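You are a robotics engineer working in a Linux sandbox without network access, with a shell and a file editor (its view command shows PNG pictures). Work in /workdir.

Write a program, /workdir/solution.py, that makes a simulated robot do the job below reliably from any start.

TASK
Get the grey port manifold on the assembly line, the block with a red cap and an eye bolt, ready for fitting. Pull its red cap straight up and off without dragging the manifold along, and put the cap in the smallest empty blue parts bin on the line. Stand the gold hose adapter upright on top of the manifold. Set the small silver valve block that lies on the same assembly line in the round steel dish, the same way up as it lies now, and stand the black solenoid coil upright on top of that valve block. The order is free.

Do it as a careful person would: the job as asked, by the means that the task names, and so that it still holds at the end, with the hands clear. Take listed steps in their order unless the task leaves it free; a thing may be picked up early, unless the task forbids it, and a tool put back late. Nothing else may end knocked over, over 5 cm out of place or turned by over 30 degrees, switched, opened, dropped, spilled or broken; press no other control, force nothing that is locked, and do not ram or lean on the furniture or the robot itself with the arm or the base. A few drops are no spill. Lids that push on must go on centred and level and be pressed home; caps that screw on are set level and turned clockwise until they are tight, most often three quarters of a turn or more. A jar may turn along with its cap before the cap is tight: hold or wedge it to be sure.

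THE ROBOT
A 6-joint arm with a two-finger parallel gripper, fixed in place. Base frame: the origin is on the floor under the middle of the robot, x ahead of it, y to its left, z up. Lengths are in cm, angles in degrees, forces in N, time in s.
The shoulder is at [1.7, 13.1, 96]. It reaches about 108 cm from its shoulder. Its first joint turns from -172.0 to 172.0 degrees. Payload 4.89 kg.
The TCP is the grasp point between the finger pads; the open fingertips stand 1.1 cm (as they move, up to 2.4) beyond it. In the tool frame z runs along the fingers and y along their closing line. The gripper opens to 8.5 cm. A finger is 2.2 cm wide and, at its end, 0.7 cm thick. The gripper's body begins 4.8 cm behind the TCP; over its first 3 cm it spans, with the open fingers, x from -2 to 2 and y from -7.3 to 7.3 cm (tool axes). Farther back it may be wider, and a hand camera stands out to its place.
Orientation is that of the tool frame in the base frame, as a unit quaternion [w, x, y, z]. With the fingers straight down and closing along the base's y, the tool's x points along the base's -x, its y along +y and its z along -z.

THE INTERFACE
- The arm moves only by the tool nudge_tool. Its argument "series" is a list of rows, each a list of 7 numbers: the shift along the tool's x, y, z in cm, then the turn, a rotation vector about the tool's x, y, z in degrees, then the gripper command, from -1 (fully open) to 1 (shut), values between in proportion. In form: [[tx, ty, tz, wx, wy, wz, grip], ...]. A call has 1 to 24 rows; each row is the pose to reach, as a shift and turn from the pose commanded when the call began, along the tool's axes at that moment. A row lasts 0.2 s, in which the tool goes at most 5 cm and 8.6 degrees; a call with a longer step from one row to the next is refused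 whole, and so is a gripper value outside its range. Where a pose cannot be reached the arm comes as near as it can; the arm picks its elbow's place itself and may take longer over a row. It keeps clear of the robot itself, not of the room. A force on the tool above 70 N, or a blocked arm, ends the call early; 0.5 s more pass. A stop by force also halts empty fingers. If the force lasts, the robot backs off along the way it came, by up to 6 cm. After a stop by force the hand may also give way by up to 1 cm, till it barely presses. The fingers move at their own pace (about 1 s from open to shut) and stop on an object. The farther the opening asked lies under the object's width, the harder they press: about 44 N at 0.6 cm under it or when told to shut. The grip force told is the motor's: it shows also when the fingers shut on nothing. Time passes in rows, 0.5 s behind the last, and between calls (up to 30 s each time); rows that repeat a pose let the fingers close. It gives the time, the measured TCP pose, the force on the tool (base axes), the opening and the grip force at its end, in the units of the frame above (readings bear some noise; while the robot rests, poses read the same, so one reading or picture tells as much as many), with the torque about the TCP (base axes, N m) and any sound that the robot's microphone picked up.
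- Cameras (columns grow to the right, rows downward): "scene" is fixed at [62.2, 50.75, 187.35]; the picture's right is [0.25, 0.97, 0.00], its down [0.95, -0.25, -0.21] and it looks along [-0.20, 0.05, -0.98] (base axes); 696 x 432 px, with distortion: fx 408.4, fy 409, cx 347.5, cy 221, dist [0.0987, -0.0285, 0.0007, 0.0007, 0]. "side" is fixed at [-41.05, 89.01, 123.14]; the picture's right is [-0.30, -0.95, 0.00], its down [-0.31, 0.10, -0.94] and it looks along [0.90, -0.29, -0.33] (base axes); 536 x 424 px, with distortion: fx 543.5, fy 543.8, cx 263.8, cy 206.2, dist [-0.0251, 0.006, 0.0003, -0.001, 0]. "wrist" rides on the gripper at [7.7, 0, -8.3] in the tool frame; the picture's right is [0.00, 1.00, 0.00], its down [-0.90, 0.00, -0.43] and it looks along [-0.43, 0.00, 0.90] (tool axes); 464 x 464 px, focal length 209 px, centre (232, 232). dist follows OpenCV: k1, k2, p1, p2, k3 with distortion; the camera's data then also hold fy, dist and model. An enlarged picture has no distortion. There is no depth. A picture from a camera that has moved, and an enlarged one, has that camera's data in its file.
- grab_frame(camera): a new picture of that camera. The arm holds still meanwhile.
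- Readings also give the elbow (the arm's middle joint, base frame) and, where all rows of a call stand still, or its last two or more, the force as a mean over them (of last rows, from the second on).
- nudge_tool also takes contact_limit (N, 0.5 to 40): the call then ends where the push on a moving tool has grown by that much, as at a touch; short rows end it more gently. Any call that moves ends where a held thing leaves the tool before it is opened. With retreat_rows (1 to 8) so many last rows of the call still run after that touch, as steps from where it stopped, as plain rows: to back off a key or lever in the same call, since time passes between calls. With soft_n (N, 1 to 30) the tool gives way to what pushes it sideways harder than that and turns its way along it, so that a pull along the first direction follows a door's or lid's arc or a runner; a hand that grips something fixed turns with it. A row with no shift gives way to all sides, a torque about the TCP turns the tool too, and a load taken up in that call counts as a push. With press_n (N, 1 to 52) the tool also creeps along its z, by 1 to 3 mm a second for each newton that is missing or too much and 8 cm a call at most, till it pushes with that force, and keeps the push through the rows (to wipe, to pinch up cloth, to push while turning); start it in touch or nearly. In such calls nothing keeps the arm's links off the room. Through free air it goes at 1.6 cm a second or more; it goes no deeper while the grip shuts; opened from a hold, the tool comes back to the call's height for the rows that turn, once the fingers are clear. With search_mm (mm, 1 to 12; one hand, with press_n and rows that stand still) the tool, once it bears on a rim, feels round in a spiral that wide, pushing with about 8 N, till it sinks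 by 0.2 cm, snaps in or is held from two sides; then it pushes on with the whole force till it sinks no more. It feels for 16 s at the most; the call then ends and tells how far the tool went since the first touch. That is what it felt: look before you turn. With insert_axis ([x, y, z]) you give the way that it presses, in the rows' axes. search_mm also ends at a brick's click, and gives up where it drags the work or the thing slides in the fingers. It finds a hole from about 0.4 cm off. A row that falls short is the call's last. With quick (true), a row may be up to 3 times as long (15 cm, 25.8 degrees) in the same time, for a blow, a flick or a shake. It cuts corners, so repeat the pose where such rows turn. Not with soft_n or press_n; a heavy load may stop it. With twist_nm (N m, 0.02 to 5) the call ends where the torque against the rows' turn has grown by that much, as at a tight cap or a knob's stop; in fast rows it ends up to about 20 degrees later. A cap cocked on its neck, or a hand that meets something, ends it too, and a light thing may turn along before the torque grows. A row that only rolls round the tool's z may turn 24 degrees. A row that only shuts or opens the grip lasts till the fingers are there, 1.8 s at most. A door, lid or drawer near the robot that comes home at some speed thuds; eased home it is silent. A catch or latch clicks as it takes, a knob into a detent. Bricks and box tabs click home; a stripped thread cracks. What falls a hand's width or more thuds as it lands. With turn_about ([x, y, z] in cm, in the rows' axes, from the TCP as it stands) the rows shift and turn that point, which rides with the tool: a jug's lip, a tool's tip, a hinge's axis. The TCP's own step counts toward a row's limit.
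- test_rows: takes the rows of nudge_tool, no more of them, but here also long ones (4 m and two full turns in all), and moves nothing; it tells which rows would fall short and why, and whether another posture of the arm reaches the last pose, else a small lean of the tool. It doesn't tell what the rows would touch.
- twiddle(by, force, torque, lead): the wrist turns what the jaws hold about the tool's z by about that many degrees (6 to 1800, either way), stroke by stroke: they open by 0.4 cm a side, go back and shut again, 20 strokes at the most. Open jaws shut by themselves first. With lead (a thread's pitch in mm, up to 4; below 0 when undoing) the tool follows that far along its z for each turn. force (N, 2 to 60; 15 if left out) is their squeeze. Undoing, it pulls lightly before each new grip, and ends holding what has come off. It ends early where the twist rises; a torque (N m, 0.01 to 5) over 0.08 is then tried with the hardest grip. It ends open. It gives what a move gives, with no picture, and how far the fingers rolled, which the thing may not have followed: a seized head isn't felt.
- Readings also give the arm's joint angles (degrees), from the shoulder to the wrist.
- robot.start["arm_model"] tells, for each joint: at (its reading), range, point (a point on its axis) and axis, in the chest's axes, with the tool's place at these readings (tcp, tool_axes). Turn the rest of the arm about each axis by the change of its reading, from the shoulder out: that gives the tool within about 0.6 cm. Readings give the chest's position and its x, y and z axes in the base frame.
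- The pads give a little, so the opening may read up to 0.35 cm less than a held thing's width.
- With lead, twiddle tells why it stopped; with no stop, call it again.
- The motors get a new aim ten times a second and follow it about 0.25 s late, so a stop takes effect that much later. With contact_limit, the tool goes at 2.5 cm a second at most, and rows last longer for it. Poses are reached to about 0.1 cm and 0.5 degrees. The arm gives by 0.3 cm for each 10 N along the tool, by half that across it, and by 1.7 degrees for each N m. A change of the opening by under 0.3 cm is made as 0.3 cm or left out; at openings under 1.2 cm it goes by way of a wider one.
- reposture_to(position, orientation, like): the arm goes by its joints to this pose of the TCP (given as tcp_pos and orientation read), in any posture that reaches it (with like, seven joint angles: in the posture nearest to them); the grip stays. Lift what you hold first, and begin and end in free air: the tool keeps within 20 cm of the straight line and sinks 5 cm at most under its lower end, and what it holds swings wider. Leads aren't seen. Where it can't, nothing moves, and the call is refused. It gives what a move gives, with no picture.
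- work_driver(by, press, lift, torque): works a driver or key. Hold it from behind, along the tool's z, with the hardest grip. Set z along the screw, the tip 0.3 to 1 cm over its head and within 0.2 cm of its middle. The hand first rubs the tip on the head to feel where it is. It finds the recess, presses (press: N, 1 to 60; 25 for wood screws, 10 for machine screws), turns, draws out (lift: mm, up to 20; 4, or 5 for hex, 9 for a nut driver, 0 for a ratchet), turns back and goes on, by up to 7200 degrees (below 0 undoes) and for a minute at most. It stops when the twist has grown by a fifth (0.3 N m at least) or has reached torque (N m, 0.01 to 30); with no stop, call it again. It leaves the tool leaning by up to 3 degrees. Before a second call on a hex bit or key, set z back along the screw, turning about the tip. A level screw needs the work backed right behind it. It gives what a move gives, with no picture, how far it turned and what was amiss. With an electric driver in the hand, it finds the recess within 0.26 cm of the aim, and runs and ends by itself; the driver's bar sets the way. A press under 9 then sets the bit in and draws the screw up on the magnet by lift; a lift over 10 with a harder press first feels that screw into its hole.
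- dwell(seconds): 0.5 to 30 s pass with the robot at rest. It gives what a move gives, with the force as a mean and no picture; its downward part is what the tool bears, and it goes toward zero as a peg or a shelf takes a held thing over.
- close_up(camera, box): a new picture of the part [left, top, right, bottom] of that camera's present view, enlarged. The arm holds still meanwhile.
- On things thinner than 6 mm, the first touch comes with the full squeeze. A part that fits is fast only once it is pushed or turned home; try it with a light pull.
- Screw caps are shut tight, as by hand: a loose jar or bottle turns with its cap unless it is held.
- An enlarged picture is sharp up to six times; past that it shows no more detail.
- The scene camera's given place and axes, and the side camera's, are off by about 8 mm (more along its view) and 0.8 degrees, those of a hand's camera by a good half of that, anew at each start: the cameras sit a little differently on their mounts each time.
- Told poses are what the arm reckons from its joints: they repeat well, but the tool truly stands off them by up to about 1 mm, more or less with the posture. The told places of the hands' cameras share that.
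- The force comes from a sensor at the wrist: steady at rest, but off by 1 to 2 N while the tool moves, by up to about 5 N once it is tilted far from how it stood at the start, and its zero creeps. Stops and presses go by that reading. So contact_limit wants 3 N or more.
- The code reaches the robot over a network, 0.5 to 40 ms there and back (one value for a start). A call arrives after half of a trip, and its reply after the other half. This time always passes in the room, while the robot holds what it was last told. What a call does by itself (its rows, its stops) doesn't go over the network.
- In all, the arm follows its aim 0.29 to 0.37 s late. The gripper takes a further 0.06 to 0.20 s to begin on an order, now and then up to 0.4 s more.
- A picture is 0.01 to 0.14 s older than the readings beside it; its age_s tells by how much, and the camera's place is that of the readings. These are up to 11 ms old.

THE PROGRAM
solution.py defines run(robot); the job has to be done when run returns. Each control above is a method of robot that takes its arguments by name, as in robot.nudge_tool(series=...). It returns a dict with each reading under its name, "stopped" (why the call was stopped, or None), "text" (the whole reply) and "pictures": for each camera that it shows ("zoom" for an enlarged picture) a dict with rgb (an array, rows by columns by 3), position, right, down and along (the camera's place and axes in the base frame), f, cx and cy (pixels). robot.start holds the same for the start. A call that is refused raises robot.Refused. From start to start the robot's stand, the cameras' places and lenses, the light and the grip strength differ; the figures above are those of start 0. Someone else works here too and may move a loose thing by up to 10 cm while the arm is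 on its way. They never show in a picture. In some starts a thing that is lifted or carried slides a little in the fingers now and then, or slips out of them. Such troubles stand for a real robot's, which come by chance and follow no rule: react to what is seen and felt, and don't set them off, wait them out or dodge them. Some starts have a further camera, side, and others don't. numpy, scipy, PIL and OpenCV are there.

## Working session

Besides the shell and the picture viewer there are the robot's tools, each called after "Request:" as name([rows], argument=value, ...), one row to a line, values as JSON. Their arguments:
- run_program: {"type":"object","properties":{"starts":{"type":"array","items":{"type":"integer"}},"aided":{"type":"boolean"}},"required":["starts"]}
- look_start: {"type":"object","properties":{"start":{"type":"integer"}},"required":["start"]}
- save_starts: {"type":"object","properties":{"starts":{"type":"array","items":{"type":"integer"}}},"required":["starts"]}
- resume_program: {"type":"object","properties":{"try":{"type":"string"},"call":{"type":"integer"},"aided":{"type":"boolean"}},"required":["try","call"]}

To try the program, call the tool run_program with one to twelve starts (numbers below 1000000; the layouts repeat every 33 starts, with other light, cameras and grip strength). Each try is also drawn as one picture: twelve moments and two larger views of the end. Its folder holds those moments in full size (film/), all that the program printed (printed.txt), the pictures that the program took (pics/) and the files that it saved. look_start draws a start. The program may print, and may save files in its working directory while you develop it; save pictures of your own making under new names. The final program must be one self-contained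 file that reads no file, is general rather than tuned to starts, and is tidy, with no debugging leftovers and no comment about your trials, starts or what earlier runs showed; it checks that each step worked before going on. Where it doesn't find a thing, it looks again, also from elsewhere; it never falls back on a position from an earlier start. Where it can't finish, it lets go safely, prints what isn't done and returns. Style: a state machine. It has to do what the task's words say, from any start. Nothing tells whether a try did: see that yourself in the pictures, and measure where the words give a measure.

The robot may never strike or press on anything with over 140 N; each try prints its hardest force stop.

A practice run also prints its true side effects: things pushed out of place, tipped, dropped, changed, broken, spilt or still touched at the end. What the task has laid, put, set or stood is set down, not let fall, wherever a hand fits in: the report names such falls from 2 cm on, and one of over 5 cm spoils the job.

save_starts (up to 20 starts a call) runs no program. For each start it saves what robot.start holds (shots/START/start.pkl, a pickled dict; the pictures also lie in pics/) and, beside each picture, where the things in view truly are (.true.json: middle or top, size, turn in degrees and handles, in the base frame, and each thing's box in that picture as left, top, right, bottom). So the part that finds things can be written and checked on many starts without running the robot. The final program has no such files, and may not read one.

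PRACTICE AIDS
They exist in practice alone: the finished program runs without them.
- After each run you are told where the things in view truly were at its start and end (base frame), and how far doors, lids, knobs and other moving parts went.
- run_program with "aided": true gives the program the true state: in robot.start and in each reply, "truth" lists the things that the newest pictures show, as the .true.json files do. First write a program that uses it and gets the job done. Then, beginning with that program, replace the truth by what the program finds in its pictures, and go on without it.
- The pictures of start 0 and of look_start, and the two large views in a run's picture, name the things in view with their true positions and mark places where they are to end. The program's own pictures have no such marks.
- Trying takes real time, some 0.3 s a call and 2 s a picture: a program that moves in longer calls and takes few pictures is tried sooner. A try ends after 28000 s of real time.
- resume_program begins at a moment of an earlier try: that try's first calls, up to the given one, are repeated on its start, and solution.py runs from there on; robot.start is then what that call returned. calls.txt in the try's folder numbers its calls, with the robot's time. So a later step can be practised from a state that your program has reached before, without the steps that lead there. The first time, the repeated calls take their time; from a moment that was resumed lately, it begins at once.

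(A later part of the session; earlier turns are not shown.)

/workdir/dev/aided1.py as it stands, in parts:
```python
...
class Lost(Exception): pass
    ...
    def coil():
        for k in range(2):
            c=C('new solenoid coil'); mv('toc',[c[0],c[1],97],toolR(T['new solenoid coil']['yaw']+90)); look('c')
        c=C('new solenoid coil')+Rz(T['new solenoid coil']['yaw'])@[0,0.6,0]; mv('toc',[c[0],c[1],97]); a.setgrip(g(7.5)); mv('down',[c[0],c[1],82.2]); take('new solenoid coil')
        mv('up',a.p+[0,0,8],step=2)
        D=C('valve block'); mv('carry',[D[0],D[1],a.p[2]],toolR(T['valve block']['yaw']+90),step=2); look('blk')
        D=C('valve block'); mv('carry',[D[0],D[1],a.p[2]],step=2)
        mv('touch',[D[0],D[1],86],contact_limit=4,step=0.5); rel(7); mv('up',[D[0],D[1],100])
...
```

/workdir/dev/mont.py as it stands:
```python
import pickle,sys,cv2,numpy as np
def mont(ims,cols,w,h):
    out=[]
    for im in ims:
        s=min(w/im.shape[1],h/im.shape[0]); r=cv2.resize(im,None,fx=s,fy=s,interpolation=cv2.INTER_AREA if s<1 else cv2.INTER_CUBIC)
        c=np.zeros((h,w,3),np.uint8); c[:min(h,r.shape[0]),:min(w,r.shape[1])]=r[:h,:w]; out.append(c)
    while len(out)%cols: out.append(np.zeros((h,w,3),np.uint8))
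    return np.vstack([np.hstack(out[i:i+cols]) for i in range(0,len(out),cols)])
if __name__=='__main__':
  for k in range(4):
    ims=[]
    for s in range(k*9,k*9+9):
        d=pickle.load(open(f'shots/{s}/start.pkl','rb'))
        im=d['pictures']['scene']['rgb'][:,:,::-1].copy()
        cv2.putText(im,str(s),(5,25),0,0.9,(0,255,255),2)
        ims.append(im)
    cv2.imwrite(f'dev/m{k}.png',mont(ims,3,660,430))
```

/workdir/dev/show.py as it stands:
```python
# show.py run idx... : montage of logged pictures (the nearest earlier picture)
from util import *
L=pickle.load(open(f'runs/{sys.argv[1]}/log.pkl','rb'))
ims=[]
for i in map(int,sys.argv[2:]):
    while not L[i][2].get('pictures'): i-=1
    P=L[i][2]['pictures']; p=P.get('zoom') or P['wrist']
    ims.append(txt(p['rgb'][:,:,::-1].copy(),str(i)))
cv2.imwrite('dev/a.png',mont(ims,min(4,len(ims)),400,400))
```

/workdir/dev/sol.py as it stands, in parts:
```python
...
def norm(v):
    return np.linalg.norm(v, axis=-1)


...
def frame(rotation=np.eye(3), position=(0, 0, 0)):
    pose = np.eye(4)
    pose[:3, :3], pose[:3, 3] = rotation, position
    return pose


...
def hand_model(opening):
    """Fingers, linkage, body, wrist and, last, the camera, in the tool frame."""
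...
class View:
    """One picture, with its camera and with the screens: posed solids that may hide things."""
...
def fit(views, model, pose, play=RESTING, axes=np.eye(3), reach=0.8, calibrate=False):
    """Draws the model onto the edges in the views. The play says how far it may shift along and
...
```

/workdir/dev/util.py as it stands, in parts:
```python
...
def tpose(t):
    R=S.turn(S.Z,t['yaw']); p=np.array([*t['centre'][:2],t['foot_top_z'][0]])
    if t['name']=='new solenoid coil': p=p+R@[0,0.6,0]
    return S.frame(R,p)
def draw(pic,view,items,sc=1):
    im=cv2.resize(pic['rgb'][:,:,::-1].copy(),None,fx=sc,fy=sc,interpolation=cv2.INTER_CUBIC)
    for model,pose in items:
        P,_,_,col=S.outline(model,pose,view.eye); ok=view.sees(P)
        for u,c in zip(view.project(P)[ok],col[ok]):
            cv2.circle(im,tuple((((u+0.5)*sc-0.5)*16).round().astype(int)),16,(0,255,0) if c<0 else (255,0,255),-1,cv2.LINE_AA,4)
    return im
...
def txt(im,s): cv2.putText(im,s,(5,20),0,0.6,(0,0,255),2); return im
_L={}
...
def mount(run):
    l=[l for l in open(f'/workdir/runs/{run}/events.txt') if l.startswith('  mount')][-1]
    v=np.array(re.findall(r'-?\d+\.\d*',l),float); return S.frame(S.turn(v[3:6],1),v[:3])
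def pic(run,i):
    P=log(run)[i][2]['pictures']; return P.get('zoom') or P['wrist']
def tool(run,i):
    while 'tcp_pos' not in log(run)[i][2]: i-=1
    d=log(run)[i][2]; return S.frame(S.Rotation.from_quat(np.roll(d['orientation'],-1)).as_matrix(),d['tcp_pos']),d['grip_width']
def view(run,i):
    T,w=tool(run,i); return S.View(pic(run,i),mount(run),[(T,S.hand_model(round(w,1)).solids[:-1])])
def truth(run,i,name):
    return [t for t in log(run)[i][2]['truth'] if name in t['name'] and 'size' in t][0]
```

```bash
cd /workdir; export PYTHONPATH=/workdir/dev:$PYTHONPATH; awk '/ survey /,/ next_job /' runs/021_start39/events.txt | cut -c1-170 | head -70; echo; awk '/^\[387\]/,/^\[412\]/' runs/021_start31/events.txt | cut -c1-170
```

```text
[35] t=28.5 cpu=2 survey  tcp [ 32.85  61.92 100.25] ang [145.   0.   0.] w 8.52 F [-0.3  0.9  0.1]
    fit[43] hose adapter v1 s 0.04 sh 1.00 ev -85 at [110.21  14.88  77.73] yaw 33 tilt 0 err [ 70.61 -31.82  -0.27] dyaw -12 ttilt 0
    fit[43] hose adapter v1 s 0.03 sh 1.00 ev -87 at [110.31  14.98  77.73] yaw -26 tilt 0 err [ 70.71 -31.72  -0.27] dyaw -71 ttilt 0
    fit[43] hose adapter v1 s 0.04 sh 1.00 ev -73 at [100.45   4.99  77.73] yaw 33 tilt 0 err [ 60.85 -41.71  -0.27] dyaw -12 ttilt 0
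    fit[43] hose adapter v1 s 0.02 sh 1.00 ev -86 at [106.96  11.53  77.73] yaw -30 tilt 0 err [ 67.36 -35.17  -0.27] dyaw -75 ttilt 0
    fit[43] solenoid coil v1 s 0.26 sh 1.00 ev -42 at [108.85  12.11  77.73] yaw -45 tilt 0 err [ 59.22 -28.21  -0.27] dyaw -90 ttilt 0
    fit[43] solenoid coil v1 s 0.25 sh 1.00 ev -35 at [88.89 -8.37 77.73] yaw 45 tilt 0 err [ 40.11 -48.69  -0.27] dyaw 0 ttilt 0
    fit[43] solenoid coil v1 s 0.19 sh 1.00 ev -53 at [89.38 -7.82 77.73] yaw -43 tilt 0 err [ 39.77 -48.16  -0.27] dyaw -88 ttilt 0
    fit[43] solenoid coil v1 s 0.07 sh 1.00 ev -49 at [112.08   8.83  77.73] yaw 98 tilt 0 err [ 63.47 -30.99  -0.27] dyaw 53 ttilt 0
    fit[43] valve block v1 s 0.61 sh 1.00 ev 27 at [112.59   8.18  77.73] yaw 141 tilt 0 err [ 37.79 -36.32  -0.27] dyaw 76 ttilt 0
    fit[43] valve block v1 s 0.60 sh 1.00 ev 24 at [111.44   9.46  77.73] yaw -112 tilt 0 err [ 36.64 -35.04  -0.27] dyaw -177 ttilt 0
    fit[43] valve block v1 s 0.46 sh 1.00 ev -10 at [112.16   9.57  77.73] yaw 164 tilt 0 err [ 37.36 -34.93  -0.27] dyaw 99 ttilt 0
    fit[43] valve block v1 s 0.48 sh 0.64 ev -3 at [121.17   1.72  77.73] yaw -153 tilt 0 err [ 46.37 -42.78  -0.27] dyaw 142 ttilt 0
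    fit[44] valve block v1 s 0.56 sh 1.00 ev 14 at [112.52   8.1   77.73] yaw 145 tilt 0 err [ 37.72 -36.4   -0.27] dyaw 80 ttilt 0
    fit[44] valve block v1 s 0.00 sh 1.00 ev -142 at [112.52   8.07  77.73] yaw -35 tilt 0 err [ 37.72 -36.43  -0.27] dyaw -100 ttilt 0
    fit[45] valve block v1 s 0.59 sh 1.00 ev 22 at [111.53   9.63  77.73] yaw -115 tilt 0 err [ 36.73 -34.87  -0.27] dyaw -180 ttilt 0
    fit[45] valve block v1 s 0.00 sh 1.00 ev -144 at [111.49   9.6   77.73] yaw 68 tilt 0 err [ 36.69 -34.9   -0.27] dyaw 3 ttilt 0
    fit[45] steel dish v1 s 0.50 sh 0.95 ev 1 at [113.6   10.31  77.73] yaw 0 tilt 0 err [ 54.2  -16.59  -0.29] dyaw -45 ttilt 0
    fit[45] steel dish v1 s 0.47 sh 0.83 ev -6 at [99.78 30.91 77.73] yaw 0 tilt 0 err [40.38  4.01 -0.29] dyaw -45 ttilt 0
    fit[45] steel dish v1 s 0.36 sh 0.93 ev -37 at [115.28  11.71  77.73] yaw 0 tilt 0 err [ 55.88 -15.19  -0.29] dyaw -45 ttilt 0
    fit[45] steel dish v1 s 0.24 sh 1.00 ev -59 at [95.38 -8.35 77.73] yaw 0 tilt 0 err [ 35.98 -35.25  -0.29] dyaw -45 ttilt 0
    fit[46] steel dish v1 s 0.63 sh 0.95 ev 35 at [113.64  10.06  77.73] yaw 0 tilt 0 err [ 54.24 -16.84  -0.29] dyaw -45 ttilt 0
    fit[51] hose adapter v1 s 0.45 sh 1.00 ev -10 at [72.99 40.91 77.73] yaw 45 tilt 0 err [33.39 -5.79 -0.27] dyaw 0 ttilt 0
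    fit[51] hose adapter v1 s 0.43 sh 1.00 ev -12 at [72.94 40.81 77.73] yaw -21 tilt 0 err [33.34 -5.89 -0.27] dyaw -66 ttilt 0
    fit[51] hose adapter v1 s 0.00 sh 1.00 ev -88 at [70.37 32.15 77.73] yaw -6 tilt 0 err [ 30.77 -14.55  -0.27] dyaw -51 ttilt 0
    fit[51] hose adapter v1 s 0.00 sh 1.00 ev -86 at [52.34 25.41 77.73] yaw 21 tilt 0 err [ 12.74 -21.29  -0.27] dyaw -24 ttilt 0
    fit[51] solenoid coil v1 s 0.00 sh 0.70 ev -48 at [100.72  27.59  77.73] yaw 162 tilt 0 err [ 51.71 -11.73  -0.27] dyaw 117 ttilt 0
    fit[51] solenoid coil v1 s 0.26 sh 0.71 ev -29 at [74.57 49.95 77.73] yaw -98 tilt 0 err [24.78 10.13 -0.27] dyaw -143 ttilt 0
    fit[51] solenoid coil v1 s 0.13 sh 0.26 ev -11 at [75.75 57.42 77.73] yaw 143 tilt 0 err [26.92 18.   -0.27] dyaw 98 ttilt 0
    fit[51] solenoid coil v1 s 0.15 sh 0.74 ev -30 at [74.52 49.96 77.73] yaw 175 tilt 0 err [25.38 10.66 -0.27] dyaw 130 ttilt 0
    fit[51] valve block v1 s 0.93 sh 1.00 ev 117 at [74.68 44.5  77.73] yaw 65 tilt 0 err [-0.12 -0.   -0.27] dyaw -0 ttilt 0
    fit[51] valve block v1 s 0.93 sh 1.00 ev 93 at [74.69 44.52 77.73] yaw -115 tilt 0 err [-0.11  0.02 -0.27] dyaw 180 ttilt 0
    fit[51] valve block v1 s 0.58 sh 0.98 ev 23 at [73.18 44.74 77.73] yaw 87 tilt 0 err [-1.62  0.24 -0.27] dyaw 22 ttilt 0
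    fit[51] valve block v1 s 0.49 sh 0.78 ev -1 at [99.47 28.3  77.73] yaw -128 tilt 0 err [ 24.67 -16.2   -0.27] dyaw 167 ttilt 0
    fit[52] valve block v1 s 0.94 sh 1.00 ev 119 at [74.66 44.46 77.73] yaw 65 tilt 0 err [-0.14 -0.04 -0.27] dyaw 0 ttilt 0
    fit[52] valve block v1 s 0.95 sh 1.00 ev 98 at [74.66 44.47 77.73] yaw -115 tilt 0 err [-0.14 -0.03 -0.27] dyaw -180 ttilt 0
    fit[57] hose adapter v1 s 0.71 sh 1.00 ev 36 at [39.62 46.5  77.73] yaw 33 tilt 0 err [ 0.02 -0.2  -0.27] dyaw -12 ttilt 0
    fit[57] hose adapter v1 s 0.67 sh 1.00 ev 29 at [39.63 46.57 77.73] yaw -4 tilt 0 err [ 0.03 -0.13 -0.27] dyaw -49 ttilt 0
    fit[57] hose adapter v1 s 0.38 sh 0.66 ev -14 at [73.02 41.23 77.73] yaw 44 tilt 0 err [33.42 -5.47 -0.27] dyaw -1 ttilt 0
    fit[57] hose adapter v1 s 0.25 sh 0.58 ev -23 at [73.02 41.44 77.73] yaw 15 tilt 0 err [33.42 -5.26 -0.27] dyaw -30 ttilt 0
    fit[58] hose adapter v1 s 0.99 sh 1.00 ev 77 at [39.56 46.67 77.73] yaw 45 tilt 0 err [-0.04 -0.03 -0.27] dyaw -0 ttilt 0
    fit[58] solenoid coil v1 s 0.62 sh 1.00 ev 18 at [48.88 40.34 77.73] yaw 44 tilt 0 err [ 0.1   0.01 -0.27] dyaw -1 ttilt 0
    fit[58] solenoid coil v1 s 0.47 sh 1.00 ev -4 at [48.9  40.31 77.73] yaw 131 tilt 0 err [ 0.15  0.8  -0.27] dyaw 86 ttilt 0
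    fit[58] solenoid coil v1 s 0.57 sh 1.00 ev 10 at [48.86 40.28 77.73] yaw -130 tilt 0 err [-0.8   0.76 -0.27] dyaw -175 ttilt 0
    fit[58] solenoid coil v1 s 0.45 sh 1.00 ev -9 at [49.06 40.51 77.73] yaw -49 tilt 0 err [-0.6   0.22 -0.27] dyaw -94 ttilt 0
    fit[59] solenoid coil v1 s 0.81 sh 1.00 ev 44 at [48.83 40.28 77.73] yaw 46 tilt 0 err [ 0.06 -0.03 -0.27] dyaw 1 ttilt 0
    fit[59] solenoid coil v1 s 0.71 sh 1.00 ev 27 at [48.83 40.28 77.73] yaw 137 tilt 0 err [ 0.04  0.81 -0.27] dyaw 92 ttilt 0
    fit[59] solenoid coil v1 s 0.71 sh 1.00 ev 30 at [48.84 40.27 77.73] yaw -133 tilt 0 err [-0.79  0.78 -0.27] dyaw -178 ttilt 0
    fit[59] solenoid coil v1 s 0.68 sh 1.00 ev 29 at [48.85 40.29 77.73] yaw -44 tilt 0 err [-0.77 -0.04 -0.27] dyaw -89 ttilt 0
[72] t=63.5 cpu=13 choose_bin  tcp [  9.18  77.71 108.31] ang [45. 10.  0.] w 8.52 F [ 0.1  0.2 -0.8]
  bin [16.77 12.17  5.75] [29.03 86.29 77.73] 135.0558905249631 spots [[32.0, 84.0, 82.0], [28.0, 87.0, 82.0], [29.0, 86.0, 82.0], [-9.0, 116.0, 82.0]]
[94] t=74.4 cpu=14 next_job  tcp [ 24.5   81.81 107.44] ang [-10.   5.  -0.] w 8.52 F [0.9 0.4 0.3]

[387] t=377.6 cpu=53 next_job solenoid coil tcp [68.32 -0.66 89.35] ang [ 89. -45.  -0.] w 7.45 F [0.3 0.3 0.6]
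[387] t=377.6 cpu=53 locate solenoid coil tcp [68.32 -0.66 89.35] ang [ 89. -45.  -0.] w 7.45 F [0.3 0.3 0.6]
    fit[392] valve block v1 s 0.99 sh 1.00 ev 129 at [ 55.99 -22.99  79.27] yaw 15 tilt 0 err [-0.01  0.11 -0.13] dyaw -0 ttilt 0
    fit[392] valve block v1 s 0.98 sh 1.00 ev 105 at [ 56.   -22.99  79.27] yaw -165 tilt 0 err [ 0.    0.11 -0.13] dyaw 180 ttilt 0
    fit[400] solenoid coil v2 s 0.84 sh 1.00 ev 91 at [67.95 -5.29 79.75] yaw -179 tilt 90 err [ 0.23  0.21 -0.41] dyaw 0 ttilt 90
    fit[400] solenoid coil v2 s 0.75 sh 1.00 ev 68 at [67.82 -5.34 80.07] yaw 131 tilt 90 err [ 0.08  0.15 -0.13] dyaw -50 ttilt 90
    fit[400] solenoid coil v2 s 0.45 sh 1.00 ev -11 at [69.85 -8.04 81.31] yaw -103 tilt 114 err [-0.62 -0.09 -0.44] dyaw 76 ttilt 90
    fit[400] solenoid coil v2 s 0.18 sh 1.00 ev -72 at [68.72 -8.64 83.04] yaw -103 tilt 136 err [-0.94 -0.21  0.56] dyaw 76 ttilt 90
    fit[400] solenoid coil v2 s 0.45 sh 1.00 ev -14 at [65.81 -7.89 78.31] yaw 127 tilt 63 err [-0.03  0.68 -0.97] dyaw -54 ttilt 90
    fit[400] solenoid coil v2 s 0.26 sh 1.00 ev -68 at [65.22 -7.34 80.07] yaw 91 tilt 90 err [-0.41  0.68 -0.13] dyaw -90 ttilt 90
    fit[400] solenoid coil v2 s 0.93 sh 1.00 ev 97 at [ 67.89 -10.5   79.77] yaw 179 tilt 90 err [-0.33  0.2  -1.03] dyaw -2 ttilt 90
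    fit[400] solenoid coil v2 s 0.35 sh 1.00 ev -33 at [ 67.26 -10.67  81.22] yaw 172 tilt 90 err [-0.68  0.01  0.42] dyaw -9 ttilt 90
    fit[400] solenoid coil v2 s 0.51 sh 1.00 ev 4 at [65.94 -7.87 78.03] yaw 73 tilt 64 err [ 0.18 -0.15 -1.48] dyaw -108 ttilt 90
    fit[400] solenoid coil v2 s 0.22 sh 1.00 ev -63 at [65.71 -7.16 79.32] yaw 61 tilt 44 err [-0.63 -0.16  0.56] dyaw -120 ttilt 90
    fit[400] solenoid coil v2 s 0.56 sh 1.00 ev 16 at [68.25 -8.45 77.25] yaw 87 tilt 14 err [ 0.18  0.18 -0.34] dyaw -94 ttilt 90
    fit[400] solenoid coil v2 s 0.31 sh 1.00 ev -50 at [67.78 -8.21 77.87] yaw 98 tilt 0 err [ 0.08 -0.03  0.27] dyaw -83 ttilt 90
    fit[400] solenoid coil v2 s 0.93 sh 1.00 ev 97 at [ 67.89 -10.5   79.77] yaw 179 tilt 90 err [-0.33  0.2  -1.03] dyaw -2 ttilt 90
    fit[400] solenoid coil v2 s 0.35 sh 1.00 ev -33 at [ 67.26 -10.67  81.22] yaw 172 tilt 90 err [-0.68  0.01  0.42] dyaw -9 ttilt 90
    fit[400] solenoid coil v2 s 0.93 sh 1.00 ev 97 at [67.97 -5.3  79.77] yaw -1 tilt 90 err [-0.33  0.2  -1.03] dyaw 178 ttilt 90
    fit[400] solenoid coil v2 s 0.36 sh 1.00 ev -31 at [67.98 -5.52 81.22] yaw -8 tilt 90 err [-0.68  0.01  0.42] dyaw 171 ttilt 90
    fit[400] solenoid coil v2 s 0.84 sh 1.00 ev 92 at [67.95 -5.29 79.75] yaw -178 tilt 90 err [ 0.23  0.21 -0.41] dyaw 1 ttilt 90
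    fit[400] solenoid coil v2 s 0.75 sh 1.00 ev 69 at [67.82 -5.34 80.07] yaw 131 tilt 90 err [ 0.08  0.15 -0.13] dyaw -50 ttilt 90
    fit[400] solenoid coil v2 s 0.53 sh 1.00 ev 8 at [68.19 -8.47 77.31] yaw 88 tilt 14 err [ 0.16  0.16 -0.29] dyaw -93 ttilt 90
    fit[400] solenoid coil v2 s 0.31 sh 1.00 ev -52 at [67.79 -8.21 77.87] yaw 98 tilt 0 err [ 0.08 -0.03  0.27] dyaw -83 ttilt 90
    fit[400] solenoid coil v2 s 0.46 sh 1.00 ev -10 at [68.41 -8.73 77.23] yaw 178 tilt 19 err [-0.28  0.66 -0.67] dyaw -3 ttilt 90
    fit[400] solenoid coil v2 s 0.25 sh 1.00 ev -71 at [68.07 -8.41 77.87] yaw 179 tilt 0 err [-0.22  0.29  0.27] dyaw -2 ttilt 90
    fit[400] solenoid coil v2 s 0.79 sh 1.00 ev 102 at [67.98 -5.29 79.73] yaw 179 tilt 90 err [-0.39  0.21  0.12] dyaw -2 ttilt 90
    fit[400] solenoid coil v2 s 0.64 sh 1.00 ev 48 at [67.9  -5.37 80.07] yaw 177 tilt 90 err [-0.52  0.14  0.47] dyaw -4 ttilt 90
[402] t=391.3 cpu=60 approach solenoid coil tcp [ 65.75 -11.15 102.17] ang [55.  5. -0.] w 8.5 F [-0.2  1.1  0.1]
    fit[407] solenoid coil v1 s 0.83 sh 1.00 ev 36 at [ 67.8  -10.71  79.77] yaw 179 tilt 90 err [-0.43 -0.01 -1.03] dyaw -2 ttilt 90
    fit[409] solenoid coil v1 s 0.98 sh 1.00 ev 43 at [ 67.76 -10.6   79.77] yaw 179 tilt 90 err [-0.47  0.1  -1.03] dyaw -2 ttilt 90
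    fit[411] solenoid coil v1 s 1.00 sh 1.00 ev 45 at [ 67.7  -10.6   80.03] yaw 179 tilt 90 err [-0.52  0.1  -0.77] dyaw -2 ttilt 90
[411] t=407.5 cpu=61 grip solenoid coil tcp [67.72 -7.68 80.88] ang [ 87. -35.  -5.] w 7.25 F [-0.2  0.4  0.5]
  !! Trouble('the fingers did not close on the solenoid coil')
[412] t=409.7 cpu=61 recover solenoid coil tcp [67.74 -7.66 80.94] ang [ 87. -35.  -5.] w 5.77 F [0.3 0.2 3.8]
```

```bash
cd /workdir; export PYTHONPATH=/workdir/dev:$PYTHONPATH; python3 dev/show.py 021_start39 43 46 51 59; cp dev/a.png dev/b.png; python3 dev/show.py 021_start31 397 400 451 409; python3 -c "
import cv2,numpy as np
cv2.imwrite('dev/a.png',np.vstack([cv2.imread('dev/b.png'),cv2.imread('dev/a.png')]))"; cat dev/util.py
```

```text
import sys,pickle,re; sys.path.insert(0,'/workdir/dev')
import numpy as np,cv2
np.set_printoptions(precision=2,suppress=True,linewidth=160)
import sol as S
from mont import mont
NAMES={'port manifold':'MANIFOLD','port cap':'CAP','hose adapter':'ADAPTER','new solenoid coil':'COIL','valve block':'BLOCK','steel parts dish':'DISH'}
def tpose(t):
    R=S.turn(S.Z,t['yaw']); p=np.array([*t['centre'][:2],t['foot_top_z'][0]])
    if t['name']=='new solenoid coil': p=p+R@[0,0.6,0]
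    return S.frame(R,p)
def draw(pic,view,items,sc=1):
    im=cv2.resize(pic['rgb'][:,:,::-1].copy(),None,fx=sc,fy=sc,interpolation=cv2.INTER_CUBIC)
    for model,pose in items:
        P,_,_,col=S.outline(model,pose,view.eye); ok=view.sees(P)
        for u,c in zip(view.project(P)[ok],col[ok]):
            cv2.circle(im,tuple((((u+0.5)*sc-0.5)*16).round().astype(int)),16,(0,255,0) if c<0 else (255,0,255),-1,cv2.LINE_AA,4)
    return im
def drawsolids(im,view,pose,solids,sc=1):
    for s in solids:
        for a,b,_,_ in s.edges():
            P=S.apply(pose,np.linspace(a,b,12)); loc=S.apply(S.inverse(view.camera),P); u=view.project(P)[loc[:,2]>1]
            if len(u)>1: cv2.polylines(im,[(np.clip(u,-3000,3000)*sc).round().astype(np.int32)],False,(0,255,255),1,cv2.LINE_AA)
    return im
def txt(im,s): cv2.putText(im,s,(5,20),0,0.6,(0,0,255),2); return im
_L={}
def log(run):
    if run not in _L: _L[run]=pickle.load(open(f'/workdir/runs/{run}/log.pkl','rb'))
    return _L[run]
def mount(run):
    l=[l for l in open(f'/workdir/runs/{run}/events.txt') if l.startswith('  mount')][-1]
    v=np.array(re.findall(r'-?\d+\.\d*',l),float); return S.frame(S.turn(v[3:6],1),v[:3])
def pic(run,i):
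    P=log(run)[i][2]['pictures']; return P.get('zoom') or P['wrist']
def tool(run,i):
    while 'tcp_pos' not in log(run)[i][2]: i-=1
    d=log(run)[i][2]; return S.frame(S.Rotation.from_quat(np.roll(d['orientation'],-1)).as_matrix(),d['tcp_pos']),d['grip_width']
def view(run,i):
    T,w=tool(run,i); return S.View(pic(run,i),mount(run),[(T,S.hand_model(round(w,1)).solids[:-1])])
def truth(run,i,name):
    return [t for t in log(run)[i][2]['truth'] if name in t['name'] and 'size' in t][0]
```

View /workdir/dev/a.png

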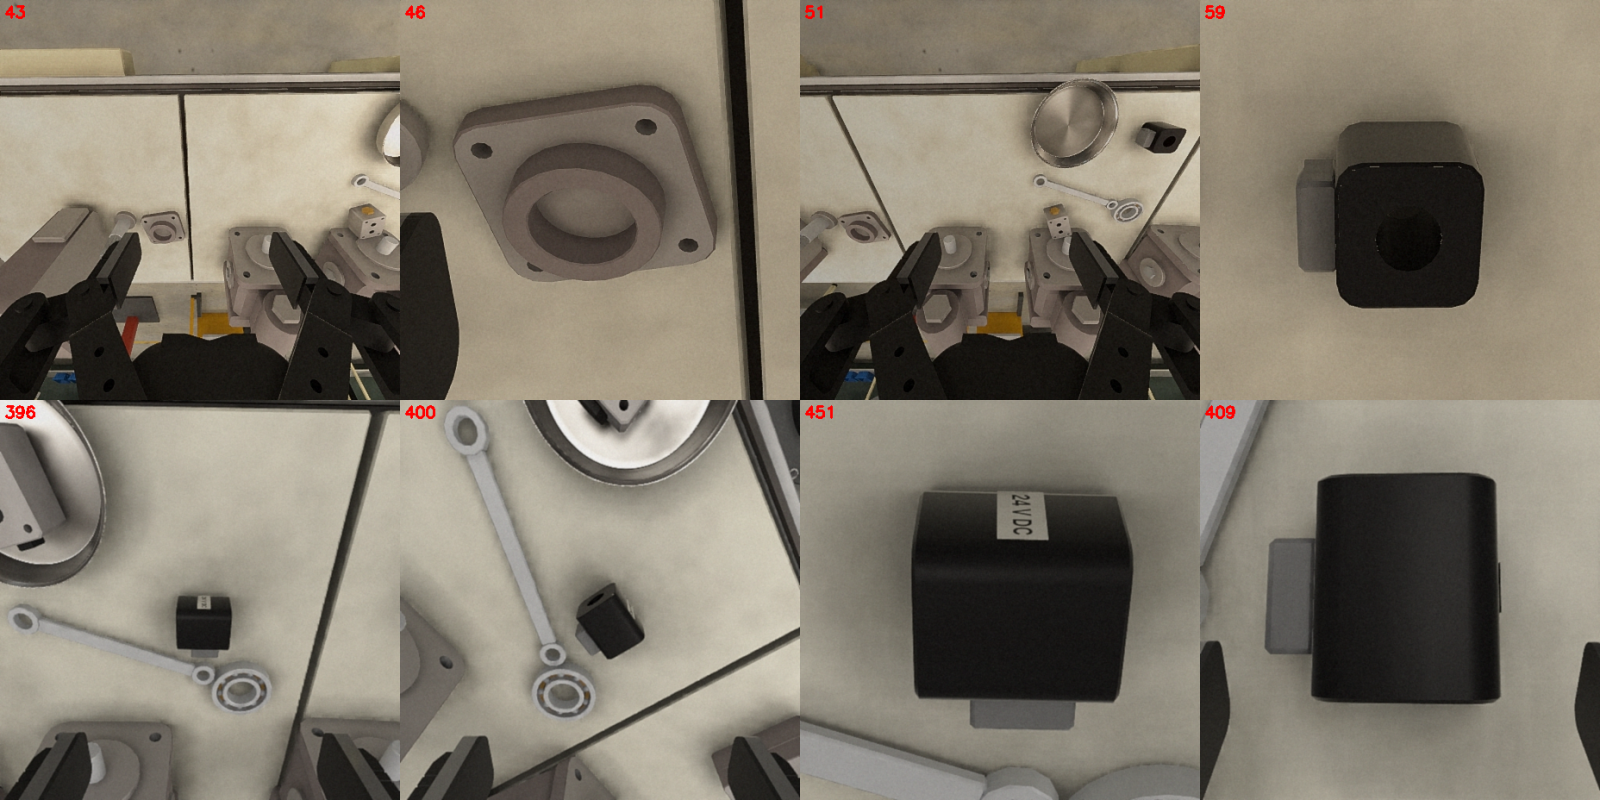

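```bash
cd /workdir; export PYTHONPATH=/workdir/dev:$PYTHONPATH; cat > dev/t20.py <<'E'
import re,glob,numpy as np,collections
T=collections.defaultdict(list);F=collections.defaultdict(list)
for f in sorted(glob.glob('runs/01[6-9]_*/events.txt')+glob.glob('runs/02[0-9]_*/events.txt')):
    on=False; best=collections.defaultdict(dict)
    for l in open(f):
        if l.startswith('['): on=' survey ' in l
        m=re.match(r'\s+fit\[(\d+)\] (.*) v1 s (\S+) sh (\S+) ev (\S+) .* err \[(.*?)\]',l)
        if on and m:
            e=np.linalg.norm(np.array(m[6].split(),float)[:2]); s=float(m[3]); sh=float(m[4])
            k=(m[2],e<1.5); best[k][int(m[1])]=max(best[k].get(int(m[1]),0),s*(sh>0.7))
    for (n,ok),d in best.items():
        (T if ok else F)[n].append((max(d.values()),d[min(d)]))
for n in T:
    print(n,'true best',np.sort([a for a,b in T[n]])[:12],'rough',np.sort([b for a,b in T[n]])[:12]); print('   false',np.sort([a for a,b in F[n]])[::-1][:12])
E
python3 dev/t20.py
cat > dev/t21.py <<'E'
from util import *
run='021_start31'; ims=[]
R=np.array([[0,-1,0],[0,0,-1],[1,0,0.]])  # y -> -x (plug +x), z -> -y
for idx in ([396,400],[451],[409],[407]):
    V=[view(run,i) for i in idx]; t=truth(run,idx[-1],'new solenoid'); c=np.array(t['centre'])-(0.6,0,0)
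    P=S.frame(R,c-R@[0,0,2.6]-[0,0,0.13])
    for play in (S.RESTING,S.UPRIGHT):
        f=S.fit(V,S.COIL,P,play); print(idx,f.score,f.evidence,f.pose[:3,3]-P[:3,3])
    f=S.fit(V,S.COIL,P)
    for i,v in zip(idx,V): ims.append(draw(pic(run,i),v,[(S.COIL,f.pose)],2))
ims[0]=ims[0][330:630,320:620]; ims[1]=ims[1][350:650,330:630]
cv2.imwrite('dev/a.png',mont(ims,3,600,600))
E
python3 dev/t21.py
```

```text
valve block true best [0.95 0.95 0.96 0.96 0.96 0.97 0.97 0.97 0.97 0.97 0.97 0.97] rough [0.87 0.87 0.87 0.88 0.89 0.9  0.9  0.91 0.91 0.91 0.91 0.91]
   false [0.7  0.65 0.64 0.64 0.64 0.63 0.63 0.62 0.62 0.62 0.61 0.61]
steel dish true best [0.99 0.99 1.   1.   1.   1.   1.   1.   1.   1.   1.   1.  ] rough [0.71 0.8  0.82 0.82 0.83 0.83 0.85 0.86 0.86 0.87 0.87 0.87]
   false [0.63 0.59 0.55 0.54 0.53 0.53 0.53 0.53 0.53 0.53 0.52 0.51]
hose adapter true best [0.97 0.98 0.98 0.98 0.98 0.98 0.99 0.99 0.99 0.99 0.99 0.99] rough [0.71 0.74 0.75 0.75 0.75 0.76 0.77 0.77 0.77 0.77 0.78 0.78]
   false [0.47 0.47 0.45 0.44 0.43 0.43 0.42 0.42 0.4  0.39 0.37 0.36]
solenoid coil true best [0.75 0.76 0.79 0.79 0.79 0.79 0.79 0.8  0.8  0.8  0.8  0.8 ] rough [0.47 0.49 0.5  0.52 0.53 0.54 0.56 0.56 0.56 0.57 0.57 0.57]
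   false [0.67 0.39 0.33 0.3  0.29 0.28 0.27 0.27 0.26 0.26 0.26 0.25]
[396, 400] 0.7516645487364877 68.70442180506114 [ 0.12  0.16 -0.  ]
[396, 400] 0.7977301474397275 81.2803302510456 [ 0.22  0.21 -0.32]
[451] 0.8734583845940709 49.29650676641736 [ 0.05  0.2  -0.  ]
[451] 0.9232580056494653 55.870056745729414 [ 0.27  0.2  -0.29]
[409] 0.9672272791726957 52.32945526734191 [ 0.02  0.12 -0.  ]
[409] 0.9737837900914322 53.06378449024041 [ 0.02  0.11 -0.1 ]
[407] 0.8278923622435492 46.88860780082754 [ 0.1   0.08 -0.  ]
[407] 0.8705600491401211 52.99008702703731 [ 0.08  0.01 -0.21]
```

View /workdir/dev/a.png

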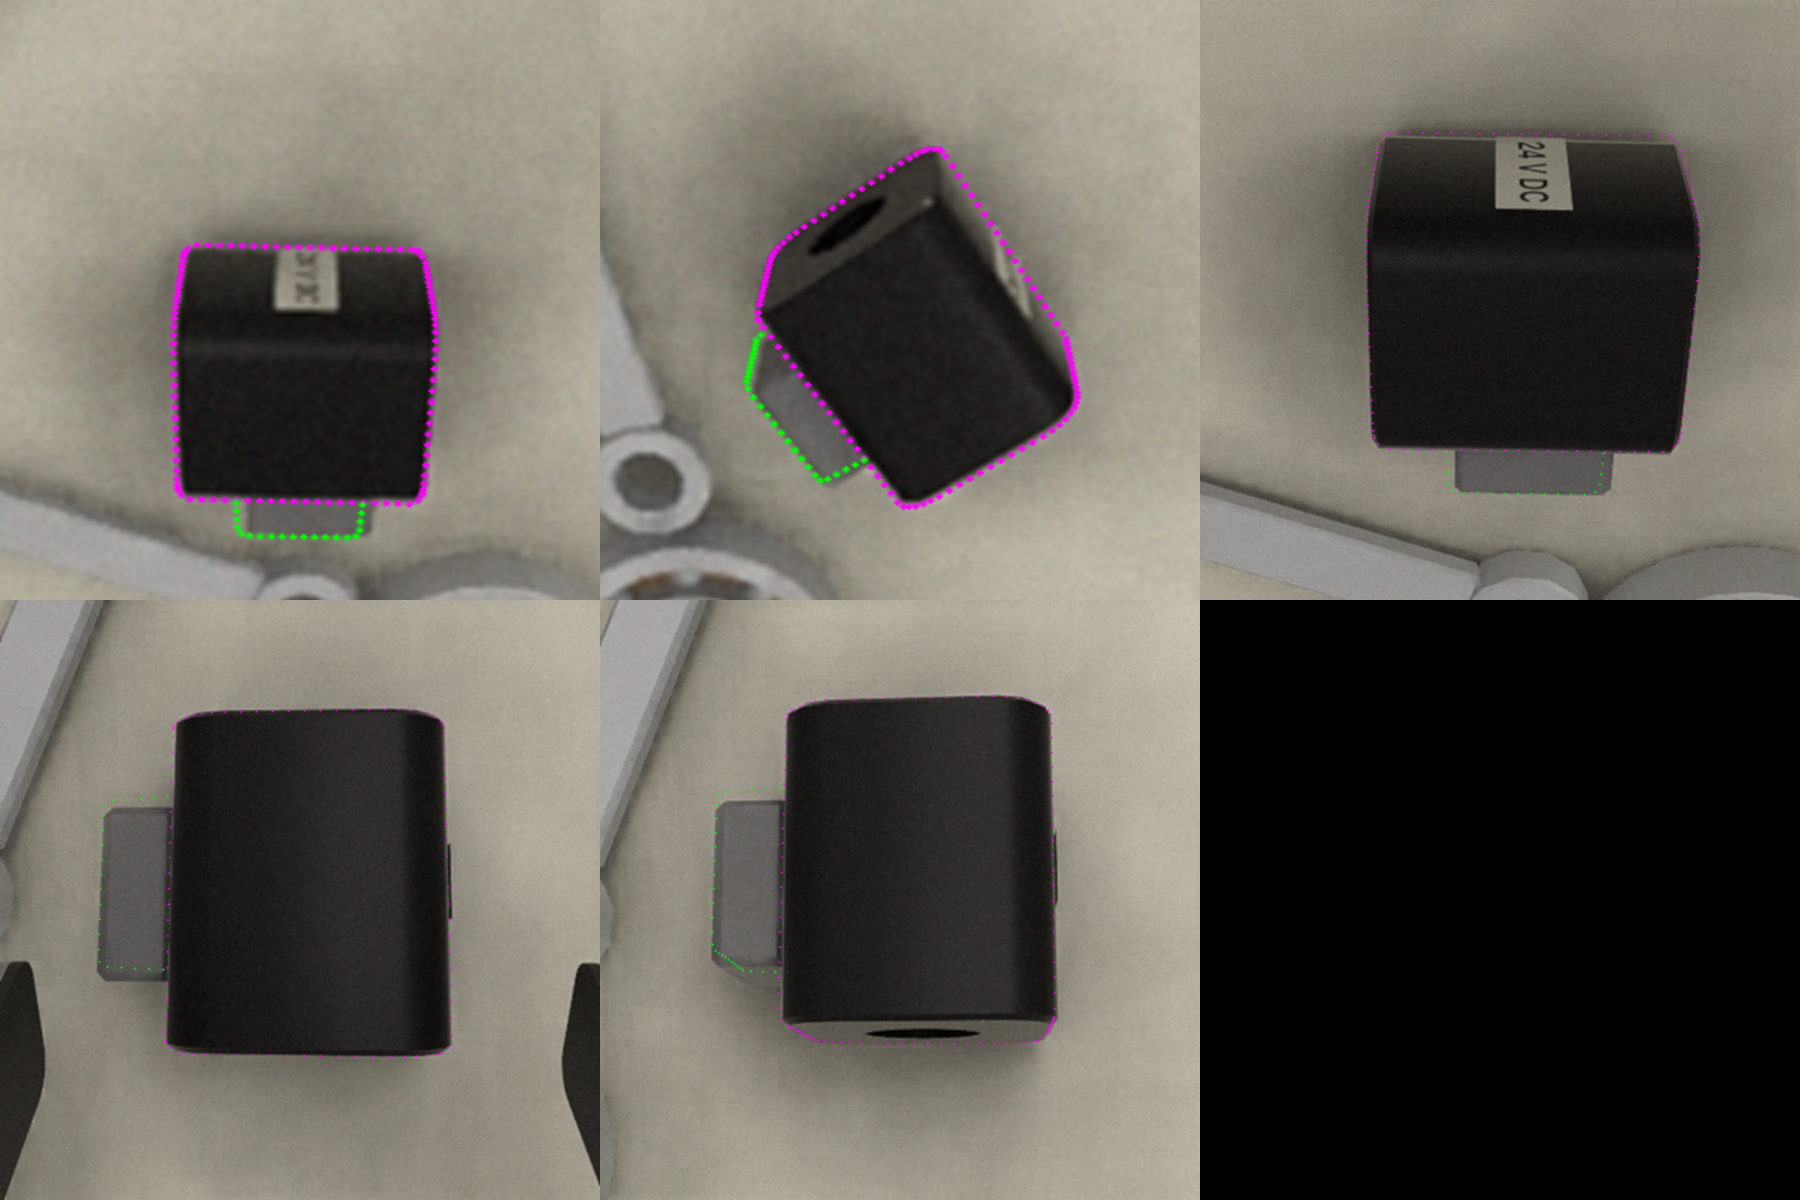

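```bash
cd /workdir; export PYTHONPATH=/workdir/dev:$PYTHONPATH; cat > dev/t22.py <<'E'
# collect coil views
from util import *
import glob,os
D=[]
for f in sorted(glob.glob('runs/018_*/events.txt')+glob.glob('runs/021_*/events.txt')):
    run=f.split('/')[1]; st=None; seen=set()
    for l in open(f):
        if l.startswith('['): st=l.split()[3]
        m=re.match(r'\s+fit\[(\d+)\] solenoid coil v1 s (\S+) .* ttilt 0$',l)
        if m and int(m[1]) not in seen:
            i=int(m[1]); seen.add(i)
            try: t=truth(run,i,'new solenoid')
            except Exception: continue
            if st in('survey','locate','approach','lift','set_down'):
                T,w=tool(run,i); man=truth(run,0,'port manifold')
                D.append(dict(run=run,i=i,st=st,pic=pic(run,i),mount=mount(run),T=T,w=w,pose=tpose(t)))
    import util; util._L.clear()
pickle.dump(D,open('dev/coil.pkl','wb')); print(len(D))
E
python3 dev/t22.py; cat > dev/t23.py <<'E'
from util import *
D=pickle.load(open('dev/coil.pkl','rb')); ims=[]
for d in [d for d in D if d['run'] in('021_start33','018_start20') and d['pic']['f']>300][:12]:
    v=S.View(d['pic'],d['mount'],[(d['T'],S.hand_model(round(d['w'],1)).solids[:-1])])
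    f=S.fit([v],S.COIL,d['pose'],S.UPRIGHT)
    ims.append(txt(draw(d['pic'],v,[(S.COIL,f.pose)],1),f"{d['st']} {f.score:.2f}"))
cv2.imwrite('dev/a.png',mont(ims,4,464,464))
E
python3 dev/t23.py
```

```text
225
```

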